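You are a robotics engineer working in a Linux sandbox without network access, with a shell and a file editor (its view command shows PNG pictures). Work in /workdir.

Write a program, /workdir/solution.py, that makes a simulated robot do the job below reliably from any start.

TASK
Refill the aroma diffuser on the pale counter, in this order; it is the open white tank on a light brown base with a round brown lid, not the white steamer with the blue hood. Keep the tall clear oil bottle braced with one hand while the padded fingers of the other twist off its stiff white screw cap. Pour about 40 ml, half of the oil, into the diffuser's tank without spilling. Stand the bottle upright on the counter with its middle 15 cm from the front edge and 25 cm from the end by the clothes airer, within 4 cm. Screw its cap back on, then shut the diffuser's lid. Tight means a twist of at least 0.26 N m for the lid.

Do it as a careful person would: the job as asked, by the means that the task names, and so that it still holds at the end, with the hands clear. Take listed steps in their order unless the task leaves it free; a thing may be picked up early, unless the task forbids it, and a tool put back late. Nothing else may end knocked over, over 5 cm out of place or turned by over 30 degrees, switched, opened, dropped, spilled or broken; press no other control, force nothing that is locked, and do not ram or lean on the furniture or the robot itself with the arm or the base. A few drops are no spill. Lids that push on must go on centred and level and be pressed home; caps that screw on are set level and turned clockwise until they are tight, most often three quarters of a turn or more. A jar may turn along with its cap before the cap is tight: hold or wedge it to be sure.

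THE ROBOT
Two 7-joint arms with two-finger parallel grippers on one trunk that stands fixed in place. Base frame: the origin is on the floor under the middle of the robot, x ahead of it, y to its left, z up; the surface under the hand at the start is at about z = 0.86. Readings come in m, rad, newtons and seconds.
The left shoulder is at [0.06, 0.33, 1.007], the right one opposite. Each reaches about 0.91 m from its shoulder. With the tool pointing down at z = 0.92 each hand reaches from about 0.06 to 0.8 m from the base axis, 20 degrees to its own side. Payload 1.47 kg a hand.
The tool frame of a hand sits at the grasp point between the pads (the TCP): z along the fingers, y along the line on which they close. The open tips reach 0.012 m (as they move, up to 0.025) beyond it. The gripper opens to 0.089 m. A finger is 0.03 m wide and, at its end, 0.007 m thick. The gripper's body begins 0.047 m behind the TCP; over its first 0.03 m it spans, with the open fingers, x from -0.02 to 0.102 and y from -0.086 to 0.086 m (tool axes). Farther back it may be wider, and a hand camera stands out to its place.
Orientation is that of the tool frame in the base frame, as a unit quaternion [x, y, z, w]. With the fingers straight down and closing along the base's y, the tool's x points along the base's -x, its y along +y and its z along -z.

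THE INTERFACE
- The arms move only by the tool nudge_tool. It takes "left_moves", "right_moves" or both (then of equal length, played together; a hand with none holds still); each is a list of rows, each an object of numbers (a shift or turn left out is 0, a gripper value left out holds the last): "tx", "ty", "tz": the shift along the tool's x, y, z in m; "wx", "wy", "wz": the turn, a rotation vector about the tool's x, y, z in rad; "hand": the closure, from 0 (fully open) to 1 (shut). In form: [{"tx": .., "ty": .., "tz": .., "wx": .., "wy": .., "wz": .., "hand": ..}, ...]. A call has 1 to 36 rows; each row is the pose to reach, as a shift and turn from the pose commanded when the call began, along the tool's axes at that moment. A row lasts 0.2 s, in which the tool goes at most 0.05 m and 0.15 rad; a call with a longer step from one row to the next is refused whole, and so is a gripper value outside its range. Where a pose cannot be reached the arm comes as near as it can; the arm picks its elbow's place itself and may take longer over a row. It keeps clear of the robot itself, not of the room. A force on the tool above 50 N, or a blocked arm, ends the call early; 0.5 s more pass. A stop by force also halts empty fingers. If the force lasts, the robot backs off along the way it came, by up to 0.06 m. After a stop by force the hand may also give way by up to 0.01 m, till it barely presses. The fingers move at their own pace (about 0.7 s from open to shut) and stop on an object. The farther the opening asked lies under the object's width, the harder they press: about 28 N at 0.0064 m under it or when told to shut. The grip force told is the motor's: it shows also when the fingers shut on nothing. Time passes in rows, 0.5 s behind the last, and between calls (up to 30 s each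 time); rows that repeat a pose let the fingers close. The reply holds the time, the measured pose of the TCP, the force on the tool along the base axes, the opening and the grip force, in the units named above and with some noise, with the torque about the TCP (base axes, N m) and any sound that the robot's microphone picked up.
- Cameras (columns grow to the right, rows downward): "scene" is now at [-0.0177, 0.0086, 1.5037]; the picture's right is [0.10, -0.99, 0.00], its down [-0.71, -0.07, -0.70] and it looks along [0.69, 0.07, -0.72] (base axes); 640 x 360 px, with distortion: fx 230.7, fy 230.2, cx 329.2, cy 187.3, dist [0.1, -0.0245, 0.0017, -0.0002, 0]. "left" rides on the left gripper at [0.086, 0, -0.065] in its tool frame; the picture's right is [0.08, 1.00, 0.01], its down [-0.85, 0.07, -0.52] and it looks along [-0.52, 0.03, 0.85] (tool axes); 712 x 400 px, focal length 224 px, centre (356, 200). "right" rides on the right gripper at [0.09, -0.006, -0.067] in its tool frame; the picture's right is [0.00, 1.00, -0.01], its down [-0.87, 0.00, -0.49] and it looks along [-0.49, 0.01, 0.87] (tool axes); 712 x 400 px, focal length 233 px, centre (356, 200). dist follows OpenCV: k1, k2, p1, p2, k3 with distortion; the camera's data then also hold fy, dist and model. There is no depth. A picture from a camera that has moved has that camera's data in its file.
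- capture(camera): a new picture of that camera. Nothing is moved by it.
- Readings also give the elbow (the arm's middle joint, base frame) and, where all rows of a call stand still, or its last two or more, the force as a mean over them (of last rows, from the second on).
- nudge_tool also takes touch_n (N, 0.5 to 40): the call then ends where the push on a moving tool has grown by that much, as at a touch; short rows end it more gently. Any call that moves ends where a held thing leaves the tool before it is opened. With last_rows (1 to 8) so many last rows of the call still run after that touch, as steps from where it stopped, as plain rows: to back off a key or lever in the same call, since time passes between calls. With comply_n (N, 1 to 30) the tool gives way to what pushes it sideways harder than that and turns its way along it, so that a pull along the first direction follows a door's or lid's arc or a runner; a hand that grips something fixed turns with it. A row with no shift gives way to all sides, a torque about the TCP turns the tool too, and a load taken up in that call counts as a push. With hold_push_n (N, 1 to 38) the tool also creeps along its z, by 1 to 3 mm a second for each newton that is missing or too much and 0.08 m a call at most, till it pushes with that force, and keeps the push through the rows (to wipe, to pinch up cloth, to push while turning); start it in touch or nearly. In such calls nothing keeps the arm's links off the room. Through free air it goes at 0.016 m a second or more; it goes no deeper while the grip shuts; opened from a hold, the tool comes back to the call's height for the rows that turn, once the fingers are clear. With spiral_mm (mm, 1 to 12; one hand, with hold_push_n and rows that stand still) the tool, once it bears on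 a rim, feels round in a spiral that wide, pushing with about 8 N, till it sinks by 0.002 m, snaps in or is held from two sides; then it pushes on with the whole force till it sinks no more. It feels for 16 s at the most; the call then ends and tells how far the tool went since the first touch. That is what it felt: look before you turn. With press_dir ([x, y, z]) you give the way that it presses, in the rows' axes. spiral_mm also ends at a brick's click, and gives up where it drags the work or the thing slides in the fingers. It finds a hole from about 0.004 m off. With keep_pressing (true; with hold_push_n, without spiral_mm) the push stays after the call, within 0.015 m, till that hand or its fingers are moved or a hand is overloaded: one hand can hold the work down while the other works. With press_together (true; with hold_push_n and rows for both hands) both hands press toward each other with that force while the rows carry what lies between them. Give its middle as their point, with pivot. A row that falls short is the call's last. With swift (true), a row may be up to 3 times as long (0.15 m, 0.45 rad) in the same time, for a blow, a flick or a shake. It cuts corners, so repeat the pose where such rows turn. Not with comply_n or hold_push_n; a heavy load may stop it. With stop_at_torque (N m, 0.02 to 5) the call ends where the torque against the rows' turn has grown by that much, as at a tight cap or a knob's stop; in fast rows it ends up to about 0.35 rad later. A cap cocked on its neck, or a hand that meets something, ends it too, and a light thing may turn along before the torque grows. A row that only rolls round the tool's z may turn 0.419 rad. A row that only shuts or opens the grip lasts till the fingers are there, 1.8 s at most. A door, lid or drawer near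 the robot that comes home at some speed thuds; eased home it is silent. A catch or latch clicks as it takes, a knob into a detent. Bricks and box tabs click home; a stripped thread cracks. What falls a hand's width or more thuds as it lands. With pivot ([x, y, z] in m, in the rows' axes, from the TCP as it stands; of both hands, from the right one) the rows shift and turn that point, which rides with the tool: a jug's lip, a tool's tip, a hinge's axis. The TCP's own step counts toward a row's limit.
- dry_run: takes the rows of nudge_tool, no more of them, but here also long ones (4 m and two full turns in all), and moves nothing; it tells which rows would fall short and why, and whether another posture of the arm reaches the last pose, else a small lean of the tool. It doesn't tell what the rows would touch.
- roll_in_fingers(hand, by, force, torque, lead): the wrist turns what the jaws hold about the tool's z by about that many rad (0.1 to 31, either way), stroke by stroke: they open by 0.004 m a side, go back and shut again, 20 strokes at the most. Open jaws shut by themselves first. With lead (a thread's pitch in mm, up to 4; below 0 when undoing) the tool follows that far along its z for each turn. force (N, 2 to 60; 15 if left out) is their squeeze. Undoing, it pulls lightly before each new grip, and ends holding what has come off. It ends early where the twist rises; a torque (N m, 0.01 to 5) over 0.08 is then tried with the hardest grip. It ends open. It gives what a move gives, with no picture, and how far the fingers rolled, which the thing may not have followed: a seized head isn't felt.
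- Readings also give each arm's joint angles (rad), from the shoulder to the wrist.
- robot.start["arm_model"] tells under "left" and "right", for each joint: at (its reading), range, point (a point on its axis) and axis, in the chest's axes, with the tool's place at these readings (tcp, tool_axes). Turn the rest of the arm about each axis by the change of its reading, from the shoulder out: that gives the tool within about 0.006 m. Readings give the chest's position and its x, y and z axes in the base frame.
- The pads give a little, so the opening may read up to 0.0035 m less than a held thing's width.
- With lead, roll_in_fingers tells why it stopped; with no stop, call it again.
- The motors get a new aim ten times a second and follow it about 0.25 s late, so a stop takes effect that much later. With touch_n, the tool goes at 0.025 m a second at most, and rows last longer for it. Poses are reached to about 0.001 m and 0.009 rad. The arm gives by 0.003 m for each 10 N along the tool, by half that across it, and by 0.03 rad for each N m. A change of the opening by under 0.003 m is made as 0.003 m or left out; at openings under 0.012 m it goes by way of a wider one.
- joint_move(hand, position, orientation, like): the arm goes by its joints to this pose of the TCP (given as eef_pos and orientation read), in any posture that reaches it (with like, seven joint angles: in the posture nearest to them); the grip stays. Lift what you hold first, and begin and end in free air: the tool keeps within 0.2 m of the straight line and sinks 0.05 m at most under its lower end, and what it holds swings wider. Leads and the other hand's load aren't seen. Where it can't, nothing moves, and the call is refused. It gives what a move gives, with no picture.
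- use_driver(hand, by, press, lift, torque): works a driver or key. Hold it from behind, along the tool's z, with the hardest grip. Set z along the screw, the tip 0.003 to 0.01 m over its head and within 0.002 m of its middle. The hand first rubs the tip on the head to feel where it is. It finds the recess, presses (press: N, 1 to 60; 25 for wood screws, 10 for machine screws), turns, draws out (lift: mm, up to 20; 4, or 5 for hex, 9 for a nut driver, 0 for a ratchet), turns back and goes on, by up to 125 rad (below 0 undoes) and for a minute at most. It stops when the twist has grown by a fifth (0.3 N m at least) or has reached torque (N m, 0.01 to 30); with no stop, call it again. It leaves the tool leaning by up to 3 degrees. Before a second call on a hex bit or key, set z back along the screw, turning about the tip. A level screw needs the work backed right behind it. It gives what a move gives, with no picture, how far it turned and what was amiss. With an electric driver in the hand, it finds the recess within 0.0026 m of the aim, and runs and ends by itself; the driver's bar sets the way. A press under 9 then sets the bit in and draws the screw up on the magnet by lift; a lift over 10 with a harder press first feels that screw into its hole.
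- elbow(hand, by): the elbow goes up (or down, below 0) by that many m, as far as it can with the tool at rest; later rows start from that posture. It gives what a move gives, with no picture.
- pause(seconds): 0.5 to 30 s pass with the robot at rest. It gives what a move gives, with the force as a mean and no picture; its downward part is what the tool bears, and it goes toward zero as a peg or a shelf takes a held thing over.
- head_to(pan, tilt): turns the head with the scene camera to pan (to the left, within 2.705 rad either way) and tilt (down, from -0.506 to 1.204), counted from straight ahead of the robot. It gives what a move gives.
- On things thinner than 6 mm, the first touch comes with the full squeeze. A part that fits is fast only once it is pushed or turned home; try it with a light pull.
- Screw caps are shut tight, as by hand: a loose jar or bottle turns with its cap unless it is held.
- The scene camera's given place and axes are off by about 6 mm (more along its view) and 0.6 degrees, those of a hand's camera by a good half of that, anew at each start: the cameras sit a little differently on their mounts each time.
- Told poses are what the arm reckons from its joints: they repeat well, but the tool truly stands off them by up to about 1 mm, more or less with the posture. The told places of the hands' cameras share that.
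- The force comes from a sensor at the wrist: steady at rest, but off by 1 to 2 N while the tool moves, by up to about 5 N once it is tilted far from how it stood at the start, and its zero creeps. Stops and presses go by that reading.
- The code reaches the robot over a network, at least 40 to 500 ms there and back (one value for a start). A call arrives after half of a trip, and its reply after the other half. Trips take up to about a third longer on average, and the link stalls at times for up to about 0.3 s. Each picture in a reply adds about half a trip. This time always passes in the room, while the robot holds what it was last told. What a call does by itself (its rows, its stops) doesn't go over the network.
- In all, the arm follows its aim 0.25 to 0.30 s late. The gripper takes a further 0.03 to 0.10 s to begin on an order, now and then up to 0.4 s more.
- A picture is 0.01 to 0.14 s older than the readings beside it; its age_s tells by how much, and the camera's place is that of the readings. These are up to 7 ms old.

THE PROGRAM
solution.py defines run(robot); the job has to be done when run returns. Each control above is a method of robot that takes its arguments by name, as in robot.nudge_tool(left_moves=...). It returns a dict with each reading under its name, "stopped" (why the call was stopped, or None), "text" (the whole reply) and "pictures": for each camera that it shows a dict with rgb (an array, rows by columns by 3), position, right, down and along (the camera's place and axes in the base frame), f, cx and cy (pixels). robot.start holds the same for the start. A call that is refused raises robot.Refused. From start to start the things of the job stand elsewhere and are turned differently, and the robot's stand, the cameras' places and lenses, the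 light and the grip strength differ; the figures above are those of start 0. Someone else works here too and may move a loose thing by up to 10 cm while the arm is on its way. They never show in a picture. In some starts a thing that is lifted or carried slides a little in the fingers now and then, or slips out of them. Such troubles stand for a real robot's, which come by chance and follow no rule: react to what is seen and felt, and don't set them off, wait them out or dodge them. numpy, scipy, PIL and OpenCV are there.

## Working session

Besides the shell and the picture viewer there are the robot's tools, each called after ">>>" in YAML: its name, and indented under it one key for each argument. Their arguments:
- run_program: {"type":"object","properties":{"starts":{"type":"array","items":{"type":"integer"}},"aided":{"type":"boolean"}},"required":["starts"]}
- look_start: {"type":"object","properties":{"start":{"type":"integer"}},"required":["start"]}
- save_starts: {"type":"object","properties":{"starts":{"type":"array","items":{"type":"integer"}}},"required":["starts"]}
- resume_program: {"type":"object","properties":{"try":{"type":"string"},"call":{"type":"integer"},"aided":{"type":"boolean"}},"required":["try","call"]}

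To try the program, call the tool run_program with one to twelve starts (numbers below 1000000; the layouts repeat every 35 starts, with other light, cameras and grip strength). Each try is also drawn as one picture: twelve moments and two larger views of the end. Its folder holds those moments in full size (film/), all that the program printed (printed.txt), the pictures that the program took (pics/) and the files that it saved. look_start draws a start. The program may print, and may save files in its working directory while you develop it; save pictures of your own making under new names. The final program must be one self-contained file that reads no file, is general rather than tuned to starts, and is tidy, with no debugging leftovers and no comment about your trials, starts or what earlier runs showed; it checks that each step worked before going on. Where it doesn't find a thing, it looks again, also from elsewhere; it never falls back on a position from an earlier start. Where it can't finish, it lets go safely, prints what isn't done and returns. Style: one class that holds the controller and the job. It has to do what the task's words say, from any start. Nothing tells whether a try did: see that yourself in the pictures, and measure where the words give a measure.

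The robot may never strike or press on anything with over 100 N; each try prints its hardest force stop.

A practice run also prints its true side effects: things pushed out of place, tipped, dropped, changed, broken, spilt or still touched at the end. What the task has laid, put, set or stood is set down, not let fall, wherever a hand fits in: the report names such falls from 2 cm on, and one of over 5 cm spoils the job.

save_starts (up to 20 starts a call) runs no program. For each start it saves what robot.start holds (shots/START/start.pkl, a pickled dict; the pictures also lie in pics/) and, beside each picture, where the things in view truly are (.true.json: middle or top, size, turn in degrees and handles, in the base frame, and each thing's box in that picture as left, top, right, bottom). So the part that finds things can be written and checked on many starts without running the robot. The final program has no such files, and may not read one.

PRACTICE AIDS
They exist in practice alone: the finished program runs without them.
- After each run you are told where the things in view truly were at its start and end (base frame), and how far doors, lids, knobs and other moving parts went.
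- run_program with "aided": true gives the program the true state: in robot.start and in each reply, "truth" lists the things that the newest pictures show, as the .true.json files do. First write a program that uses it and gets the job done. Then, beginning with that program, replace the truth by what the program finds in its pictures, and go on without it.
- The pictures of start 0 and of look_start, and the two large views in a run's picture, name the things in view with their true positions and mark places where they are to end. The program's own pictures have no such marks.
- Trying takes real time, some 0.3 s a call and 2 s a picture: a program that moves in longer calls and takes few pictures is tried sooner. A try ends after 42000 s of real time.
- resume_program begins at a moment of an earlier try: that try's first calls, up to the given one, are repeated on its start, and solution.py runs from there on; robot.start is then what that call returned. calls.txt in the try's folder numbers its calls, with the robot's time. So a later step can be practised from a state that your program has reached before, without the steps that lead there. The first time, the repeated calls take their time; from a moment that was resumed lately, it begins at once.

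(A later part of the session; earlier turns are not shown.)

```bash
cd /workdir && ls && wc -l src/* && cat dev/build.sh
```

```text
dev
pics
runs
shots
solution.py
src
start0
view
   71 src/00_head.py
   18 src/05_init.py
   74 src/10_geom.py
   90 src/20_views.py
  117 src/30_room.py
   52 src/35_bottle.py
   63 src/40_arm.py
   75 src/45_motion.py
  137 src/50_take.py
   65 src/55_cap.py
  121 src/60_pour.py
   51 src/70_lid.py
   14 src/80_job.py
  948 total
#!/bin/bash
cd /workdir; cat src/*.py > dev/sol.py
```

```bash
cd /workdir && cat src/00_head.py src/05_init.py src/10_geom.py src/20_views.py
```

```text
"""Refill the aroma diffuser: uncap the oil, pour half of it, stand and cap the bottle, shut the lid.

The left hand holds the bottle from the side and pours; the right hand works the cap from above.
Things are found by fitting their shapes to the pictures. Lengths are in m, angles in degrees
unless they go to the robot, and volumes in ml. A pose is a pair (position, rotation matrix).
"""
import cv2
import numpy as np
from scipy.optimize import minimize
from scipy.spatial.transform import Rotation, Slerp

UP = np.array([0.0, 0.0, 1.0])
HANDS = ("left", "right")
CAMERAS = ("scene", *HANDS)
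ROW_TIME = 0.2

# Edges of a finger, measured from its pad in tool axes: both ends and the way out of the finger.
FINGER_EDGES = (((0.011, 0, 0.0115), (-0.011, 0, 0.0115), (0, -1, 0)),
                ((-0.014, 0, 0.009), (-0.014, 0, -0.016), (0, -1, 0)),
                ((0.014, 0.0015, 0.0115), (0.014, 0.0055, 0.0115), (0, 0, 1)),
                ((0.014, 0.0077, 0.01), (0.014, 0.0077, 0.001), (0, 1, 0)))

# Balls (x, y, z, radius) that hold a gripper with its camera, and its open fingers.
HAND_BALLS = np.array([(0, 0.022, -0.075, 0.031), (0, -0.022, -0.075, 0.031), (0, 0, -0.125, 0.044), (0, 0, -0.19, 0.042),
                       (0, 0, -0.25, 0.046), (0.05, 0, -0.095, 0.018), (0.09, 0, -0.078, 0.024)])
OPEN_HAND_BALLS = np.vstack([HAND_BALLS] + [[(0, 0.046 * s, 0, 0.016), (0, 0.055 * s, -0.028, 0.018),
                                             (0, 0.064 * s, -0.055, 0.022)] for s in (-1, 1)])
SHUT_TIP = 0.025
ARM_SPAN = 0.66
TRUNK_RADIUS = 0.15

# The furniture, measured from the counter's front left corner.
COUNTER_HEIGHT = 0.86
COUNTER_THICKNESS = 0.035
WALL_DEPTH = 0.59
SHELF = (0.42, 0.37, 0.51)
AIRER_GAP = 0.2
GOAL = (0.15, 0.25)
POSTS = {"left": (0.17, 0.15, 0.25, 10), "right": (0.17, 0.64, 0.31, 22)}
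USUAL_AZIMUTH = {"left": -85.0, "right": 70.0}

# The bottle, measured from the middle of its foot.
BODY_HALF = 0.0374
BODY_SQUARENESS = 3.15
RING_HEIGHT = 0.1085
BAND_HEIGHT = 0.0245
GRASP_HEIGHT = 0.065
BOTTLE_BALLS = np.array([(0, 0, z, radius) for z, radius in ((0.025, 0.045), (0.065, 0.044), (0.105, 0.044),
                                                             (0.145, 0.03), (0.175, 0.021), (0.2, 0.02))])
MOUTH_HEIGHT = 0.213
CAP_TOP = 0.216
CAP_RADIUS = 0.0185
CAP_GRIP_HEIGHT = 0.208
CAP_TORQUE = 0.42
CAP_LENGTH = 0.03
# Its hollow: height, half width and squareness of the cross section.
HOLLOW = np.array([(0.002, 0.03, 3.15), (0.008, 0.0365, 3.15), (0.122, 0.0365, 3.15), (0.145, 0.027, 2.6),
                   (0.17, 0.0135, 2.0), (0.213, 0.0135, 2.0)])
CARRY_TILT, POUR_START = 72.0, 92.0
DOSE = 40.0

# The diffuser, measured from the middle of its foot, and its lid, measured from the hinge.
RIM_HEIGHT = 0.115
HINGE = np.array([0.056, 0.0, 0.116])
LID_PROFILE = ((0.0, 0.054), (0.022, 0.054), (0.082, 0.007))
TAB_ROOT, TAB_PUSH, TAB_END, TAB_BACK = 0.109, 0.118, 0.128, 0.007


class DiffuserRefill:
    """The controller and the job."""

    def __init__(self, robot):
        self.robot = robot
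        self.reading = robot.start
        self.random = np.random.default_rng(0)
        self.mounts = {hand: self.chain(self.inverse(self.camera_pose(robot.start["pictures"][hand])), self.pose(hand))
                       for hand in HANDS}
        self.camera_shift = {hand: np.zeros(3) for hand in HANDS}
        self.corner = self.counter_axes = self.diffuser = self.held = None
        self.neighbours = []
        self.neck_offset = np.zeros(3)
        self.label_lines = np.vstack([self.outline(BODY_HALF, RING_HEIGHT, BODY_SQUARENESS, 48),
                                      self.outline(BODY_HALF, BAND_HEIGHT, BODY_SQUARENESS, 24)])
        self.diffuser_shape = (
            np.vstack([self.outline(half, z, 14.0, 16) for half, z in ((0.0645, 0.006), (0.0645, 0.038), (0.058, 0.046))]),
            np.vstack([self.outline(half, z, 4.0, 16) for half, z in ((0.05, 0.047), (0.05, RIM_HEIGHT))]),
            np.vstack([self.outline(radius, z, count=16) for z, radius in LID_PROFILE]) - [HINGE[0], 0, 0],
            self.grid([-TAB_END, -0.1], [-0.014, 0.014], [0.002, TAB_BACK]))

    # ------------------------------------------------------------------ geometry

    @staticmethod
    def unit(v):
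        v = np.asarray(v, float)
        return v / np.maximum(np.linalg.norm(v, axis=-1, keepdims=True), 1e-9)

    @staticmethod
    def heading(azimuth, dip=0.0):
        """Unit vector at this azimuth that dips below the level by this much."""
        a, d = np.broadcast_arrays(np.radians(azimuth), np.radians(dip))
        return np.stack([np.cos(a) * np.cos(d), np.sin(a) * np.cos(d), -np.sin(d)], -1)

    @staticmethod
    def azimuth(v):
        return np.degrees(np.arctan2(v[..., 1], v[..., 0]))

    @staticmethod
    def wrap(angle, period=360.0):
        return (angle + period / 2) % period - period / 2

    @staticmethod
    def turn(axis, angle=1.0):
        """Rotation matrices about axes whose length scales the angle."""
        v = np.asarray(axis, float) * np.radians(angle)[..., None]
        return Rotation.from_rotvec(v.reshape(-1, 3)).as_matrix().reshape(v.shape + (3,))

    @classmethod
    def frame(cls, z, x):
        """Axes with z as given and x as near to the given x as can be."""
        z = cls.unit(z)
        x = cls.unit(x - z * np.sum(x * z, -1, keepdims=True))
        return np.stack(np.broadcast_arrays(x, np.cross(z, x), z), -1)

    @staticmethod
    def place(pose, points):
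        """Points given in the axes of a pose, in the frame that the pose is given in."""
        return pose[0] + np.asarray(points, float) @ pose[1].T

    @staticmethod
    def chain(outer, inner):
        return outer[0] + (outer[1] @ inner[0][..., None])[..., 0], outer[1] @ inner[1]

    @staticmethod
    def inverse(pose):
        return -pose[0] @ pose[1], pose[1].T

    @classmethod
    def outline(cls, half, height, squareness=2.0, count=24):
        """Points round a level circle or rounded square."""
        rays = cls.heading(np.arange(count) * 360.0 / count)
        reach = np.sum(np.abs(rays) ** squareness, -1, keepdims=True) ** (1 / squareness)
        return half * rays / reach + height * UP

    @staticmethod
    def grid(*axes):
        return np.stack(np.meshgrid(*axes, indexing="ij"), -1).reshape(-1, len(axes))

    def search(self, score, start, spread, rounds=12, count=150):
        """Maximise a score that takes many parameter rows at once; gives the best row and its score."""
        best = np.array(start, float)
        mean, cov = best, np.diag(np.square(spread))
        for _ in range(rounds):
            rows = np.vstack([best, mean, self.random.multivariate_normal(mean, cov, count)])
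            values = score(rows)
            elite = rows[np.argsort(-values)[:count // 8]]
            cov = 0.25 * cov + 0.6 * (elite - mean).T @ (elite - mean) / len(elite)
            best, mean = elite[0], elite.mean(0)
        return best, values.max()

    def pose(self, hand):
        return (np.array(self.reading[hand + "_eef_pos"]),
                Rotation.from_quat(self.reading[hand + "_orientation"]).as_matrix())

    # ------------------------------------------------------------------ pictures

    @staticmethod
    def camera_pose(picture):
        return np.array(picture["position"]), np.stack([picture["right"], picture["down"], picture["along"]], -1)

    def make_view(self, camera, picture):
        """A picture with maps that hardly depend on the light: warm (red over blue) and pink."""
        view = dict(picture, camera=camera)
        if camera in HANDS:
            view["tool"] = self.chain(self.camera_pose(picture), self.mounts[camera])
            view["position"] = picture["position"] + view["tool"][1] @ self.camera_shift[camera]
        rgb = cv2.GaussianBlur(picture["rgb"].astype(np.float32), (0, 0), 0.7)
        red, green, blue = cv2.split(np.log(rgb + 15))
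        view["light"] = (red + green + blue) / 3
        view["lit"] = (rgb.max(2) > 45).astype(np.float32)
        usable = view["lit"] * (rgb.max(2) < 250)
        pale = (usable > 0) & (view["light"] > np.median(view["light"]))
        for name, tint in (("warm", red - blue), ("pink", (red + blue) / 2 - green)):
            view["raw_" + name] = tint
            view[name] = (tint - (np.median(tint[pale]) if pale.any() else 0)) * usable
        return view

    def look(self, camera):
        return self.make_view(camera, self.robot.capture(camera=camera)["pictures"][camera])

    @staticmethod
    def project(view, points):
        """Pixel indices of points; those behind the camera land far outside the picture."""
        rays = points - view["position"]
        depth = np.maximum(rays @ view["along"], 1e-3)
        x, y = rays @ view["right"] / depth, rays @ view["down"] / depth
        if "dist" in view:
            k1, k2, p1, p2, k3 = view["dist"]
            rr = np.minimum(x * x + y * y, 3.0)
            gain = 1 + rr * (k1 + rr * (k2 + rr * k3))
            x, y = (x * gain + 2 * p1 * x * y + p2 * (rr + 2 * x * x),
                    y * gain + 2 * p2 * x * y + p1 * (rr + 2 * y * y))
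        return np.stack([view["cx"] + view["f"] * x, view["cy"] + view.get("fy", view["f"]) * y], -1) - 0.5

    @staticmethod
    def sample(image, pixels):
        """Values of a map at pixel places, NaN outside it."""
        rows, columns = image.shape
        inside = np.all((pixels >= 0) & (pixels < [columns - 1, rows - 1]), -1)
        x, y = np.moveaxis(np.where(inside[..., None], pixels, 0), -1, 0)
        i, j = y.astype(int), x.astype(int)
        upper = image[i, j] + (x - j) * (image[i, j + 1] - image[i, j])
        lower = image[i + 1, j] + (x - j) * (image[i + 1, j + 1] - image[i + 1, j])
        return np.where(inside, upper + (y - i) * (lower - upper), np.nan)

    def calibrate_camera(self, view):
        """Correct a hand camera's given place until it sees the edges of its dark fingers where they are."""
        hand = view["camera"]
        half = self.reading[hand + "_grip_width"] / 2
        sides = np.array([[1, 1, 1], [1, -1, 1]])[:, None]
        points = (np.vstack([np.linspace(a, b, 8) for a, b, _ in FINGER_EDGES]) + [0, half, 0]) * sides
        outward = np.repeat([way for _, _, way in FINGER_EDGES], 8, 0) * sides

        def contrast(shifts, gap):
            outer, inner = (self.sample(view["light"], self.project(
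                view, self.place(view["tool"], points + side * outward - shifts[:, None, None]))) for side in (gap, -gap))
            return np.nan_to_num(np.tanh(outer - inner)).mean((1, 2))

        shifts = self.grid(*[np.arange(-0.012, 0.013, 0.003)] * 3)
        shift = shifts[contrast(shifts, 0.003).argmax()]
        for gap in (0.002, 0.0007):
            shift, _ = self.search(lambda rows: contrast(rows, gap), shift, [gap] * 3, 6, 64)
        quality = contrast(shift[None], 0.0015)[0]
        if quality > 0.4:
            self.camera_shift[hand] = self.camera_shift[hand] + shift
            view["position"] = view["position"] + view["tool"][1] @ shift
        return quality

    def read(self, view, name, points):
        return np.nan_to_num(self.sample(view[name], self.project(view, points)))

    def facing(self, view, places, offsets):
        """Points at offsets (toward the camera, across, up) from each place."""
        toward = self.unit((view["position"] - places) * [1, 1, 0])
        axes = np.stack(np.broadcast_arrays(toward, np.cross(UP, toward), UP), -2)
        return places[:, None] + np.asarray(offsets, float) @ axes

    def spot_contrast(self, view, name, places, radius, limit):
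        """How far a ball at each place stands out in a map from what is seen round it."""
        axes = self.frame(places - view["position"], np.array([0.0, 0.1, 1.0])).transpose(0, 2, 1)
        inner, outer = (np.clip(self.read(view, name, places[:, None] + self.outline(r, 0, count=10) @ axes) / limit,
                                -0.3, 1).mean(1) for r in (0.5 * radius, 1.9 * radius))
        return inner - 0.7 * outer
```

```bash
cd /workdir && cat src/30_room.py src/35_bottle.py src/40_arm.py src/45_motion.py
```

```text
    # ------------------------------------------------------------------ finding the counter and its things

    def on_counter(self, depth, along, height=0.0):
        """The point this far behind the front edge, from the left end and above the top."""
        return self.corner + np.stack(np.broadcast_arrays(depth, -along, height), -1) @ self.counter_axes.T

    def counter_places(self, height=0.0, step=0.01):
        depth, along = self.grid(np.arange(0.06, 0.6, step), np.arange(0.05, 0.8, step)).T
        return self.on_counter(depth, along, height)

    def fit_counter(self, views, height):
        """Fit the front edge and the left end, where the pale top meets the dark below it."""
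        def contrasts(rows, gap):
            corner = np.c_[rows[:, :2], np.full(len(rows), height)]
            back, along = self.heading(rows[:, 2]), self.heading(rows[:, 2] - 90)
            sums = []
            for run, inward, length in ((along, back, 0.8), (back, along, 0.3), (-along, back, 0.12)):
                steps = []
                for view in views:
                    sees_side = np.sum((view["position"] - corner) * inward, -1, keepdims=True) < 0
                    edge = ((corner - COUNTER_THICKNESS * sees_side * UP)[:, None]
                            + np.linspace(0.01, length, 20)[:, None] * run[:, None])
                    inner, outer = (self.sample(view["light"], self.project(view, edge + side * inward[:, None]))
                                    for side in (gap, -gap))
                    steps.append(np.nan_to_num(np.tanh((inner - outer) / 0.6)).mean(1))
                sums.append(np.mean(steps, 0))
            return np.array([sums[0], sums[1] - 0.7 * np.maximum(sums[2], 0)])

        rows = self.grid(np.arange(0.06, 0.44, 0.025), np.arange(0.15, 0.55, 0.025), np.arange(-15, 16, 3.0))
        best = rows[contrasts(rows, 0.025).sum(0).argmax()]
        for gap in (0.012, 0.004):
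            best, _ = self.search(lambda r: contrasts(r, gap).sum(0), best, [gap, gap, 100 * gap], 6, 80)
        self.corner, self.counter_axes = np.array([best[0], best[1], height]), self.turn(UP, best[2])
        return contrasts(best[None], 0.008).min()

    def find_neighbours(self, views):
        """The tall things near the job as (place, radius, height): the blue hood and the pink pump."""
        found = []
        for name, limit, level, size, radius, height in (("warm", -0.22, 0.2, 0.05, 0.085, 0.24),
                                                         ("pink", 0.25, 0.155, 0.016, 0.035, 0.18)):
            places = self.counter_places(level, 0.008)
            values = np.mean([self.spot_contrast(view, name, places, size, limit) for view in views], 0)
            if values.max() > 0.15:
                found.append((places[values.argmax()] - level * UP, radius, height))
        return found

    def diffuser_poses(self, state):
        """Poses of the diffuser's foot and its lid; the state is (x, y, z, yaw, lid angle, two tilts)."""
        body = state[:3], self.turn([state[5], state[6], 0]) @ self.turn(UP, state[3])
        return body, self.chain(body, (HINGE, self.turn([0, 1, 0], state[4])))

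    def diffuser_parts(self, state):
        """Corner points of base, tank, lid and tab."""
        body, lid = self.diffuser_poses(state)
        return [self.place(pose, part) for pose, part in zip((body, body, lid, lid), self.diffuser_shape)]

    def spot_diffuser(self, views):
        """Rough state of the open diffuser: a white tank on a brown base, beside a raised brown lid."""
        places, lid = self.counter_places(), self.counter_places(0.17)
        parts = ((1.0, [(0.066, y, 0.025) for y in (-0.035, -0.012, 0.012, 0.035)]
                  + [(0.02, y, 0.035) for y in (-0.064, 0.064)]),
                 (-0.6, [(0.05, y, z) for y in (-0.03, 0, 0.03) for z in (0.07, 0.1)]),
                 (-0.6, [(0.105, y, 0) for y in (-0.04, 0, 0.04)] + [(0.02, y, 0.02) for y in (-0.105, 0.105)]))
        body = np.mean([sum(weight * np.clip(self.read(view, "warm", self.facing(view, places, offsets)) / 0.25,
                                             -0.3, 1).mean(1) for weight, offsets in parts) for view in views], 0)
        raised = np.mean([self.spot_contrast(view, "warm", lid, 0.045, 0.25) for view in views], 0)
        bodies, lids = np.argsort(-body)[:150], np.argsort(-raised)[:300]
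        apart = places[lids] - places[bodies, None]
        total = body[bodies, None] + raised[lids] - ((np.linalg.norm(apart, axis=-1) - 0.082) / 0.04) ** 2
        i, j = np.unravel_index(total.argmax(), total.shape)
        return np.array([*places[bodies[i]], self.azimuth(apart[i, j]), 90, 0, 0])

    def fit_diffuser(self, views, state, rounds=2):
        """Refine the diffuser's state by matching its drawn shape to the warm maps; gives it and the match."""
        patches = []
        for view in views:
            pixels = self.project(view, np.vstack(self.diffuser_parts(state)))
            pad = 0.15 * np.ptp(pixels, axis=0).max()
            limit = view["warm"].shape[::-1]
            low, high = (np.clip(p, 0, limit).astype(int) for p in (pixels.min(0) - pad, pixels.max(0) + pad))
            if np.min(high - low) < 20:
                continue
            size = np.round((high - low) * 170 / np.max(high - low)).astype(int)
            warm, lit = (cv2.resize(view[name][low[1]:high[1], low[0]:high[0]], tuple(size.tolist()))
                         for name in ("warm", "lit"))
            warm = np.clip(warm, -0.12, 0.35)
            warm = (warm - np.sum(warm * lit) / (lit.sum() + 1)) * lit
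            weight = 0.3 if view["camera"] == "scene" else 1.0
            patches.append((view, low, size / (high - low), warm / (np.linalg.norm(warm) + 1e-6), lit, weight))

        def match(trial):
            parts, total = self.diffuser_parts(trial), 0.0
            ends = np.cumsum([len(part) for part in parts])[:-1]
            for view, low, zoom, warm, lit, weight in patches:
                pixels = (self.project(view, np.vstack(parts)) - low + 0.5) * zoom - 0.5
                drawn = np.zeros_like(warm)
                for corners, tint in zip(np.split(np.clip(pixels * 16, -3e4, 3e4).astype(np.int32), ends),
                                         (1.0, -0.3, 1.0, 1.0)):
                    cv2.fillConvexPoly(drawn, cv2.convexHull(corners), tint, shift=4)
                drawn *= lit
                power = np.vdot(drawn, drawn) - drawn.sum() ** 2 / (lit.sum() + 1)
                total += weight * np.vdot(drawn, warm) / np.sqrt(power + 1)
            return total / (sum(patch[-1] for patch in patches) + 1e-9)

        def cost(steps):
            trial = state + steps * scale
            return (-match(trial) + 0.0004 * np.sum(trial[5:] ** 2) + 20 * (trial[2] - self.corner[2]) ** 2
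                    + 0.002 * (trial[4] - np.clip(trial[4], 0, 95)) ** 2)

        scale = np.array([0.01, 0.01, 0.006, 12, 10, 2, 2])
        for _ in range(rounds):
            simplex = np.vstack([np.zeros(7), -np.eye(7)])
            fit = minimize(cost, simplex[0], method="Nelder-Mead",
                           options=dict(initial_simplex=simplex, maxfev=220, xatol=0.03, fatol=1e-4))
            state, scale = state + fit.x * scale, -0.6 * scale
        return state, match(state)

    # ------------------------------------------------------------------ finding the bottle

    def line_map(self, view, blur):
        """The name of the view's map of thin blue lines, blurred by so many pixels."""
        name = "lines", blur
        if name not in view:
            lines = cv2.morphologyEx(-view["raw_warm"], cv2.MORPH_TOPHAT, np.ones((13, 13), np.uint8))
            lines = np.tanh(lines / 0.25)
            ridge = cv2.GaussianBlur(lines, (0, 0), blur) - cv2.GaussianBlur(lines, (0, 0), 4 + 1.5 * blur)
            view[name] = np.tanh(ridge * (1.5 + 1.5 * blur))
        return name

    def label_match(self, views, poses, blur):
        """How well the blue lines at the label's edges show where these bottle poses put them."""
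        points = poses[0][:, None] + self.label_lines @ poses[1].swapaxes(1, 2)
        return np.mean([self.read(view, self.line_map(view, blur), points).mean(1) for view in views], 0)

    def fit_bottle(self, views, places):
        """Foot, yaw and match of the bottle that stands near one of the places."""
        def score(blur):
            return lambda rows: (self.label_match(views, (rows[:, :3], self.turn(UP, rows[:, 3])), blur)
                                 - 30 * (rows[:, 2] - self.corner[2]) ** 2)

        rows = np.vstack([np.c_[places, np.full(len(places), yaw)] for yaw in (0, 30, 60)])
        values, found = score(3)(rows), []
        for _ in range(3):
            row = rows[values.argmax()]
            values[np.linalg.norm(rows[:, :3] - row[:3], axis=1) < 0.03] = -np.inf
            row, _ = self.search(score(2), row, [0.006, 0.006, 0.006, 15], 6, 96)
            found.append(self.search(score(1), row, [0.003, 0.003, 0.003, 5], 10, 96))
        row, match = max(found, key=lambda pair: pair[1])
        return row[:3], row[3], match

    def fit_held(self, view):
        """The bottle's pose in the left hand's axes, and the match; the grip flattens it a little."""
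        grasp = self.place(self.held, GRASP_HEIGHT * UP)

        def poses(rows):
            axes = self.turn(rows[:, 3:6]) @ self.held[1]
            return grasp + rows[:, :3] - GRASP_HEIGHT * axes[..., 2], axes

        def match(rows, blur):
            flatten = np.eye(3) - np.diag([0, 1, 0]) * rows[:, 6, None, None]
            return self.label_match([view], self.chain((view["tool"][0], view["tool"][1] @ flatten), poses(rows)), blur)

        usual, spread = np.array([0, 0, 0, 0, 0, 0, 0.08]), np.array([0.01, 0.001, 0.005, 3, 6, 1, 0.015])
        row = usual
        for blur, scale in ((7, 1.0), (3, 0.4), (1.5, 0.15)):
            row, _ = self.search(lambda rows: match(rows, blur) - 0.006 * np.sum(((rows - usual) / spread) ** 2, 1),
                                 row, scale * spread, 10, 160)
        return tuple(part[0] for part in poses(row[None])), match(row[None], 1.5)[0]

    # ------------------------------------------------------------------ what the arms can reach

    def arm_frames(self, hand, joints):
        """Tool poses, joint points and joint axes for rows of joint angles."""
        model, chest = self.robot.start["arm_model"][hand], np.array(self.robot.start["chest position"])
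        axes, shift, points, lines = np.tile(np.eye(3), (len(joints), 1, 1)), chest, [], []
        for point, axis, angles in zip(model["point"], self.unit(model["axis"]), (joints - model["at"]).T):
            points.append(axes @ point + shift)
            lines.append(axes @ axis)
            cross, angles = np.cross(np.eye(3), axis), angles[:, None, None]
            axes = axes @ (np.eye(3) + np.sin(angles) * cross + (1 - np.cos(angles)) * (cross @ cross))
            shift = points[-1] - axes @ point
        tool = axes @ model["tcp"] + shift, axes @ np.transpose(model["tool_axes"])
        return tool, np.stack(points, 1), np.stack(lines, 1)

    def trace_arm(self, hand, paths):
        """Follow paths (path, step) from the present posture: forearm points, and the reach to spare in m."""
        low, high = np.transpose(self.robot.start["arm_model"][hand]["range"])
        joints = np.tile(self.reading[hand + "_joint angles"], (len(paths[0]), 1))
        traced, spare, self.dbg = [], [], []
        for position, axes in zip(paths[0].swapaxes(0, 1), paths[1].swapaxes(0, 1)):
            for _ in range(4):
                tool, points, lines = self.arm_frames(hand, joints)
                error = np.c_[position - tool[0], 0.125 * np.cross(tool[1], axes, axis=1).sum(2)]
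                rates = np.concatenate([np.cross(lines, tool[0][:, None] - points), 0.25 * lines], 2)
                step = (rates @ np.linalg.solve(rates.swapaxes(1, 2) @ rates + 2e-4 * np.eye(6), error[..., None]))[..., 0]
                joints = np.clip(joints + step / np.maximum(1, 3 * np.abs(step).max(1, keepdims=True)), low, high)
            forearm = np.linspace(points[:, 4], points[:, 3], 5, axis=1)
            traced.append(np.concatenate([forearm, forearm[:, :2] + 0.065 * lines[:, 5:6]], 1))
            self.dbg.append(joints)
            stretch = np.linalg.norm(points[:, 4] - points[:, 0], axis=1)
            spare.append(np.min([0.2 * np.minimum(joints - low, high - joints).min(1), ARM_SPAN - stretch,
                                 0.06 - 10 * np.linalg.norm(error, axis=1)], 0))
        return np.stack(traced, 1), np.stack(spare, 1)

    def room_distance(self, points, things, lid=True):
        """Distance of points from the furniture, the diffuser and upright things (place, radius, height)."""
        def outside(*gaps):
            gaps = np.array(gaps)
            return np.linalg.norm(np.maximum(gaps, 0), axis=0) + np.minimum(gaps.max(0), 0)

        depth, left, height = np.moveaxis((points - self.corner) @ self.counter_axes, -1, 0)
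        gaps = [height, WALL_DEPTH - depth, outside(SHELF[0] - depth, -left - SHELF[1], SHELF[2] - height),
                outside(AIRER_GAP - left, -depth), np.linalg.norm(points[..., :2], axis=-1) - TRUNK_RADIUS]
        gaps += [outside(np.linalg.norm((points - place)[..., :2], axis=-1) - radius, height - top)
                 for place, radius, top in things]
        body, hood = self.diffuser_poses(self.diffuser)
        local = self.place(self.inverse(body), points)
        for half, top, squareness in ((0.065, 0.046, 8), (0.051, RIM_HEIGHT, 4)):
            gaps.append(outside(np.linalg.norm(local[..., :2], squareness, -1) - half, local[..., 2] - top))
        if lid:
            x, y, z = np.moveaxis(self.place(self.inverse(hood), points), -1, 0)
            gaps.append(outside(np.hypot(x + HINGE[0], y) - np.interp(z, *zip(*LID_PROFILE)), -z, z - LID_PROFILE[-1][0]))
            gaps.append(outside(np.abs(x + TAB_ROOT) - (TAB_END - TAB_ROOT), np.abs(y) - 0.014, np.abs(z) - TAB_BACK))
        return np.min(gaps, 0)

    def rate_paths(self, hand, paths, balls, things, lid=True, first=0):
        """The least room, in m, that each path leaves to the arm and to balls on the tool, from a step on."""
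        forearm, spare = self.trace_arm(hand, paths)
        centres = np.concatenate([paths[0][:, :, None] + balls[:, :3] @ paths[1].swapaxes(2, 3), forearm], 2)
        radii = np.r_[balls[:, 3], 0.048, 0.048, 0.052, 0.06, 0.075, 0.048, 0.048]
        return np.minimum((self.room_distance(centres[:, first:], things, lid) - radii).min((1, 2)), spare[:, first:].min(1))

    # ------------------------------------------------------------------ moving

    @staticmethod
    def angle_between(first, second):
        return np.degrees(Rotation.from_matrix(first.T @ second).magnitude())

    @staticmethod
    def blend(poses, shares):
        """The poses at fractional indices into a list of poses."""
        marks = np.arange(len(poses))
        positions = np.transpose([np.interp(shares, marks, column) for column in zip(*(p for p, _ in poses))])
        return positions, Slerp(marks, Rotation.from_matrix([axes for _, axes in poses]))(shares).as_matrix()

    def routes(self, hand, pose_lists, steps=5):
        """Paths (path, step) from where the hand is through each list of poses."""
        paths = [self.blend([self.pose(hand), *poses], np.arange(1, steps * len(poses) + 1) / steps) for poses in pose_lists]
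        return tuple(np.array(part) for part in zip(*paths))

    def follow(self, hand, poses, speed=0.18, spin=36.0, touch=None):
        """Go through the poses, easing in and out. With a touch force, tells whether that ended the move."""
        poses = [self.pose(hand), *poses]
        times = np.cumsum([0] + [1e-4 + max(np.linalg.norm(b[0] - a[0]) / speed, self.angle_between(a[1], b[1]) / spin)
                                 for a, b in zip(poses, poses[1:])])
        marks = np.linspace(0, times[-1], int(times[-1] / (29 * ROW_TIME)) + 2)
        for begin, end in zip(marks, marks[1:]):
            count = int((end - begin) / ROW_TIME) + 3
            pace = np.minimum(np.minimum(np.arange(1, count + 1), np.arange(count, 0, -1)), 3)
            moments = begin + (end - begin) * np.cumsum([*pace, 0]) / pace.sum()
            shifts, turns = self.chain(self.inverse(self.pose(hand)),
                                       self.blend(poses, np.interp(moments, times, np.arange(len(poses)))))
            rows = [dict(zip(("tx", "ty", "tz", "wx", "wy", "wz"), row))
                    for row in np.c_[shifts, Rotation.from_matrix(turns).as_rotvec()].tolist()]
            self.reading = self.robot.nudge_tool(**{hand + "_moves": rows}, **({"touch_n": touch} if touch else {}))
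            if self.reading["stopped"]:
                if touch and "force on the tool changed" in self.reading["stopped"]:
                    return True
                raise RuntimeError(self.reading["stopped"])
        position, axes = self.pose(hand)
        if np.linalg.norm(position - poses[-1][0]) > 0.015 or self.angle_between(axes, poses[-1][1]) > 5:
            raise RuntimeError(f"the {hand} hand did not get where it should")
        return False

    def shift(self, hand, by, **options):
        position, axes = self.pose(hand)
        return self.follow(hand, [(position + by, axes)], **options)

    def grip(self, hand, closure):
        self.reading = self.robot.nudge_tool(**{hand + "_moves": [{"hand": closure}] * 2})
        return self.width(hand)

    def width(self, hand):
        return self.reading[hand + "_grip_width"]

    def pointing(self, azimuth, dip=0.0):
        """Tool axes with the fingers along this heading; the camera is on top, or below past a dip of 90."""
        return self.frame(self.heading(azimuth, dip), self.heading(azimuth, dip - 90))

    def unwind(self, hand):
        """Roll a hand that points down to its usual turn, by the way that its last joint allows."""
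        position, axes = self.pose(hand)
        sense = np.sign(self.robot.start["arm_model"][hand]["axis"][6][2])
        centring = -sense * np.degrees(self.reading[hand + "_joint angles"][6])
        angle = centring + self.wrap(USUAL_AZIMUTH[hand] - self.azimuth(axes[:, 0]) - centring)
        return [(position, self.turn(UP, share * angle) @ axes) for share in (1 / 3, 2 / 3, 1)]

    def go_to_post(self, hand):
        """Take a hand to its waiting place, from which its camera overlooks the work."""
        depth, along, height, dip = POSTS[hand]
        rolls = self.unwind(hand) if self.pose(hand)[1][2, 2] < -0.98 else []
        self.follow(hand, [*rolls, (self.on_counter(depth, along, height), self.pointing(USUAL_AZIMUTH[hand], dip))])
        self.raise_elbow(hand)

    def raise_elbow(self, hand):
        self.reading = self.robot.elbow(hand=hand, by=0.3)
```

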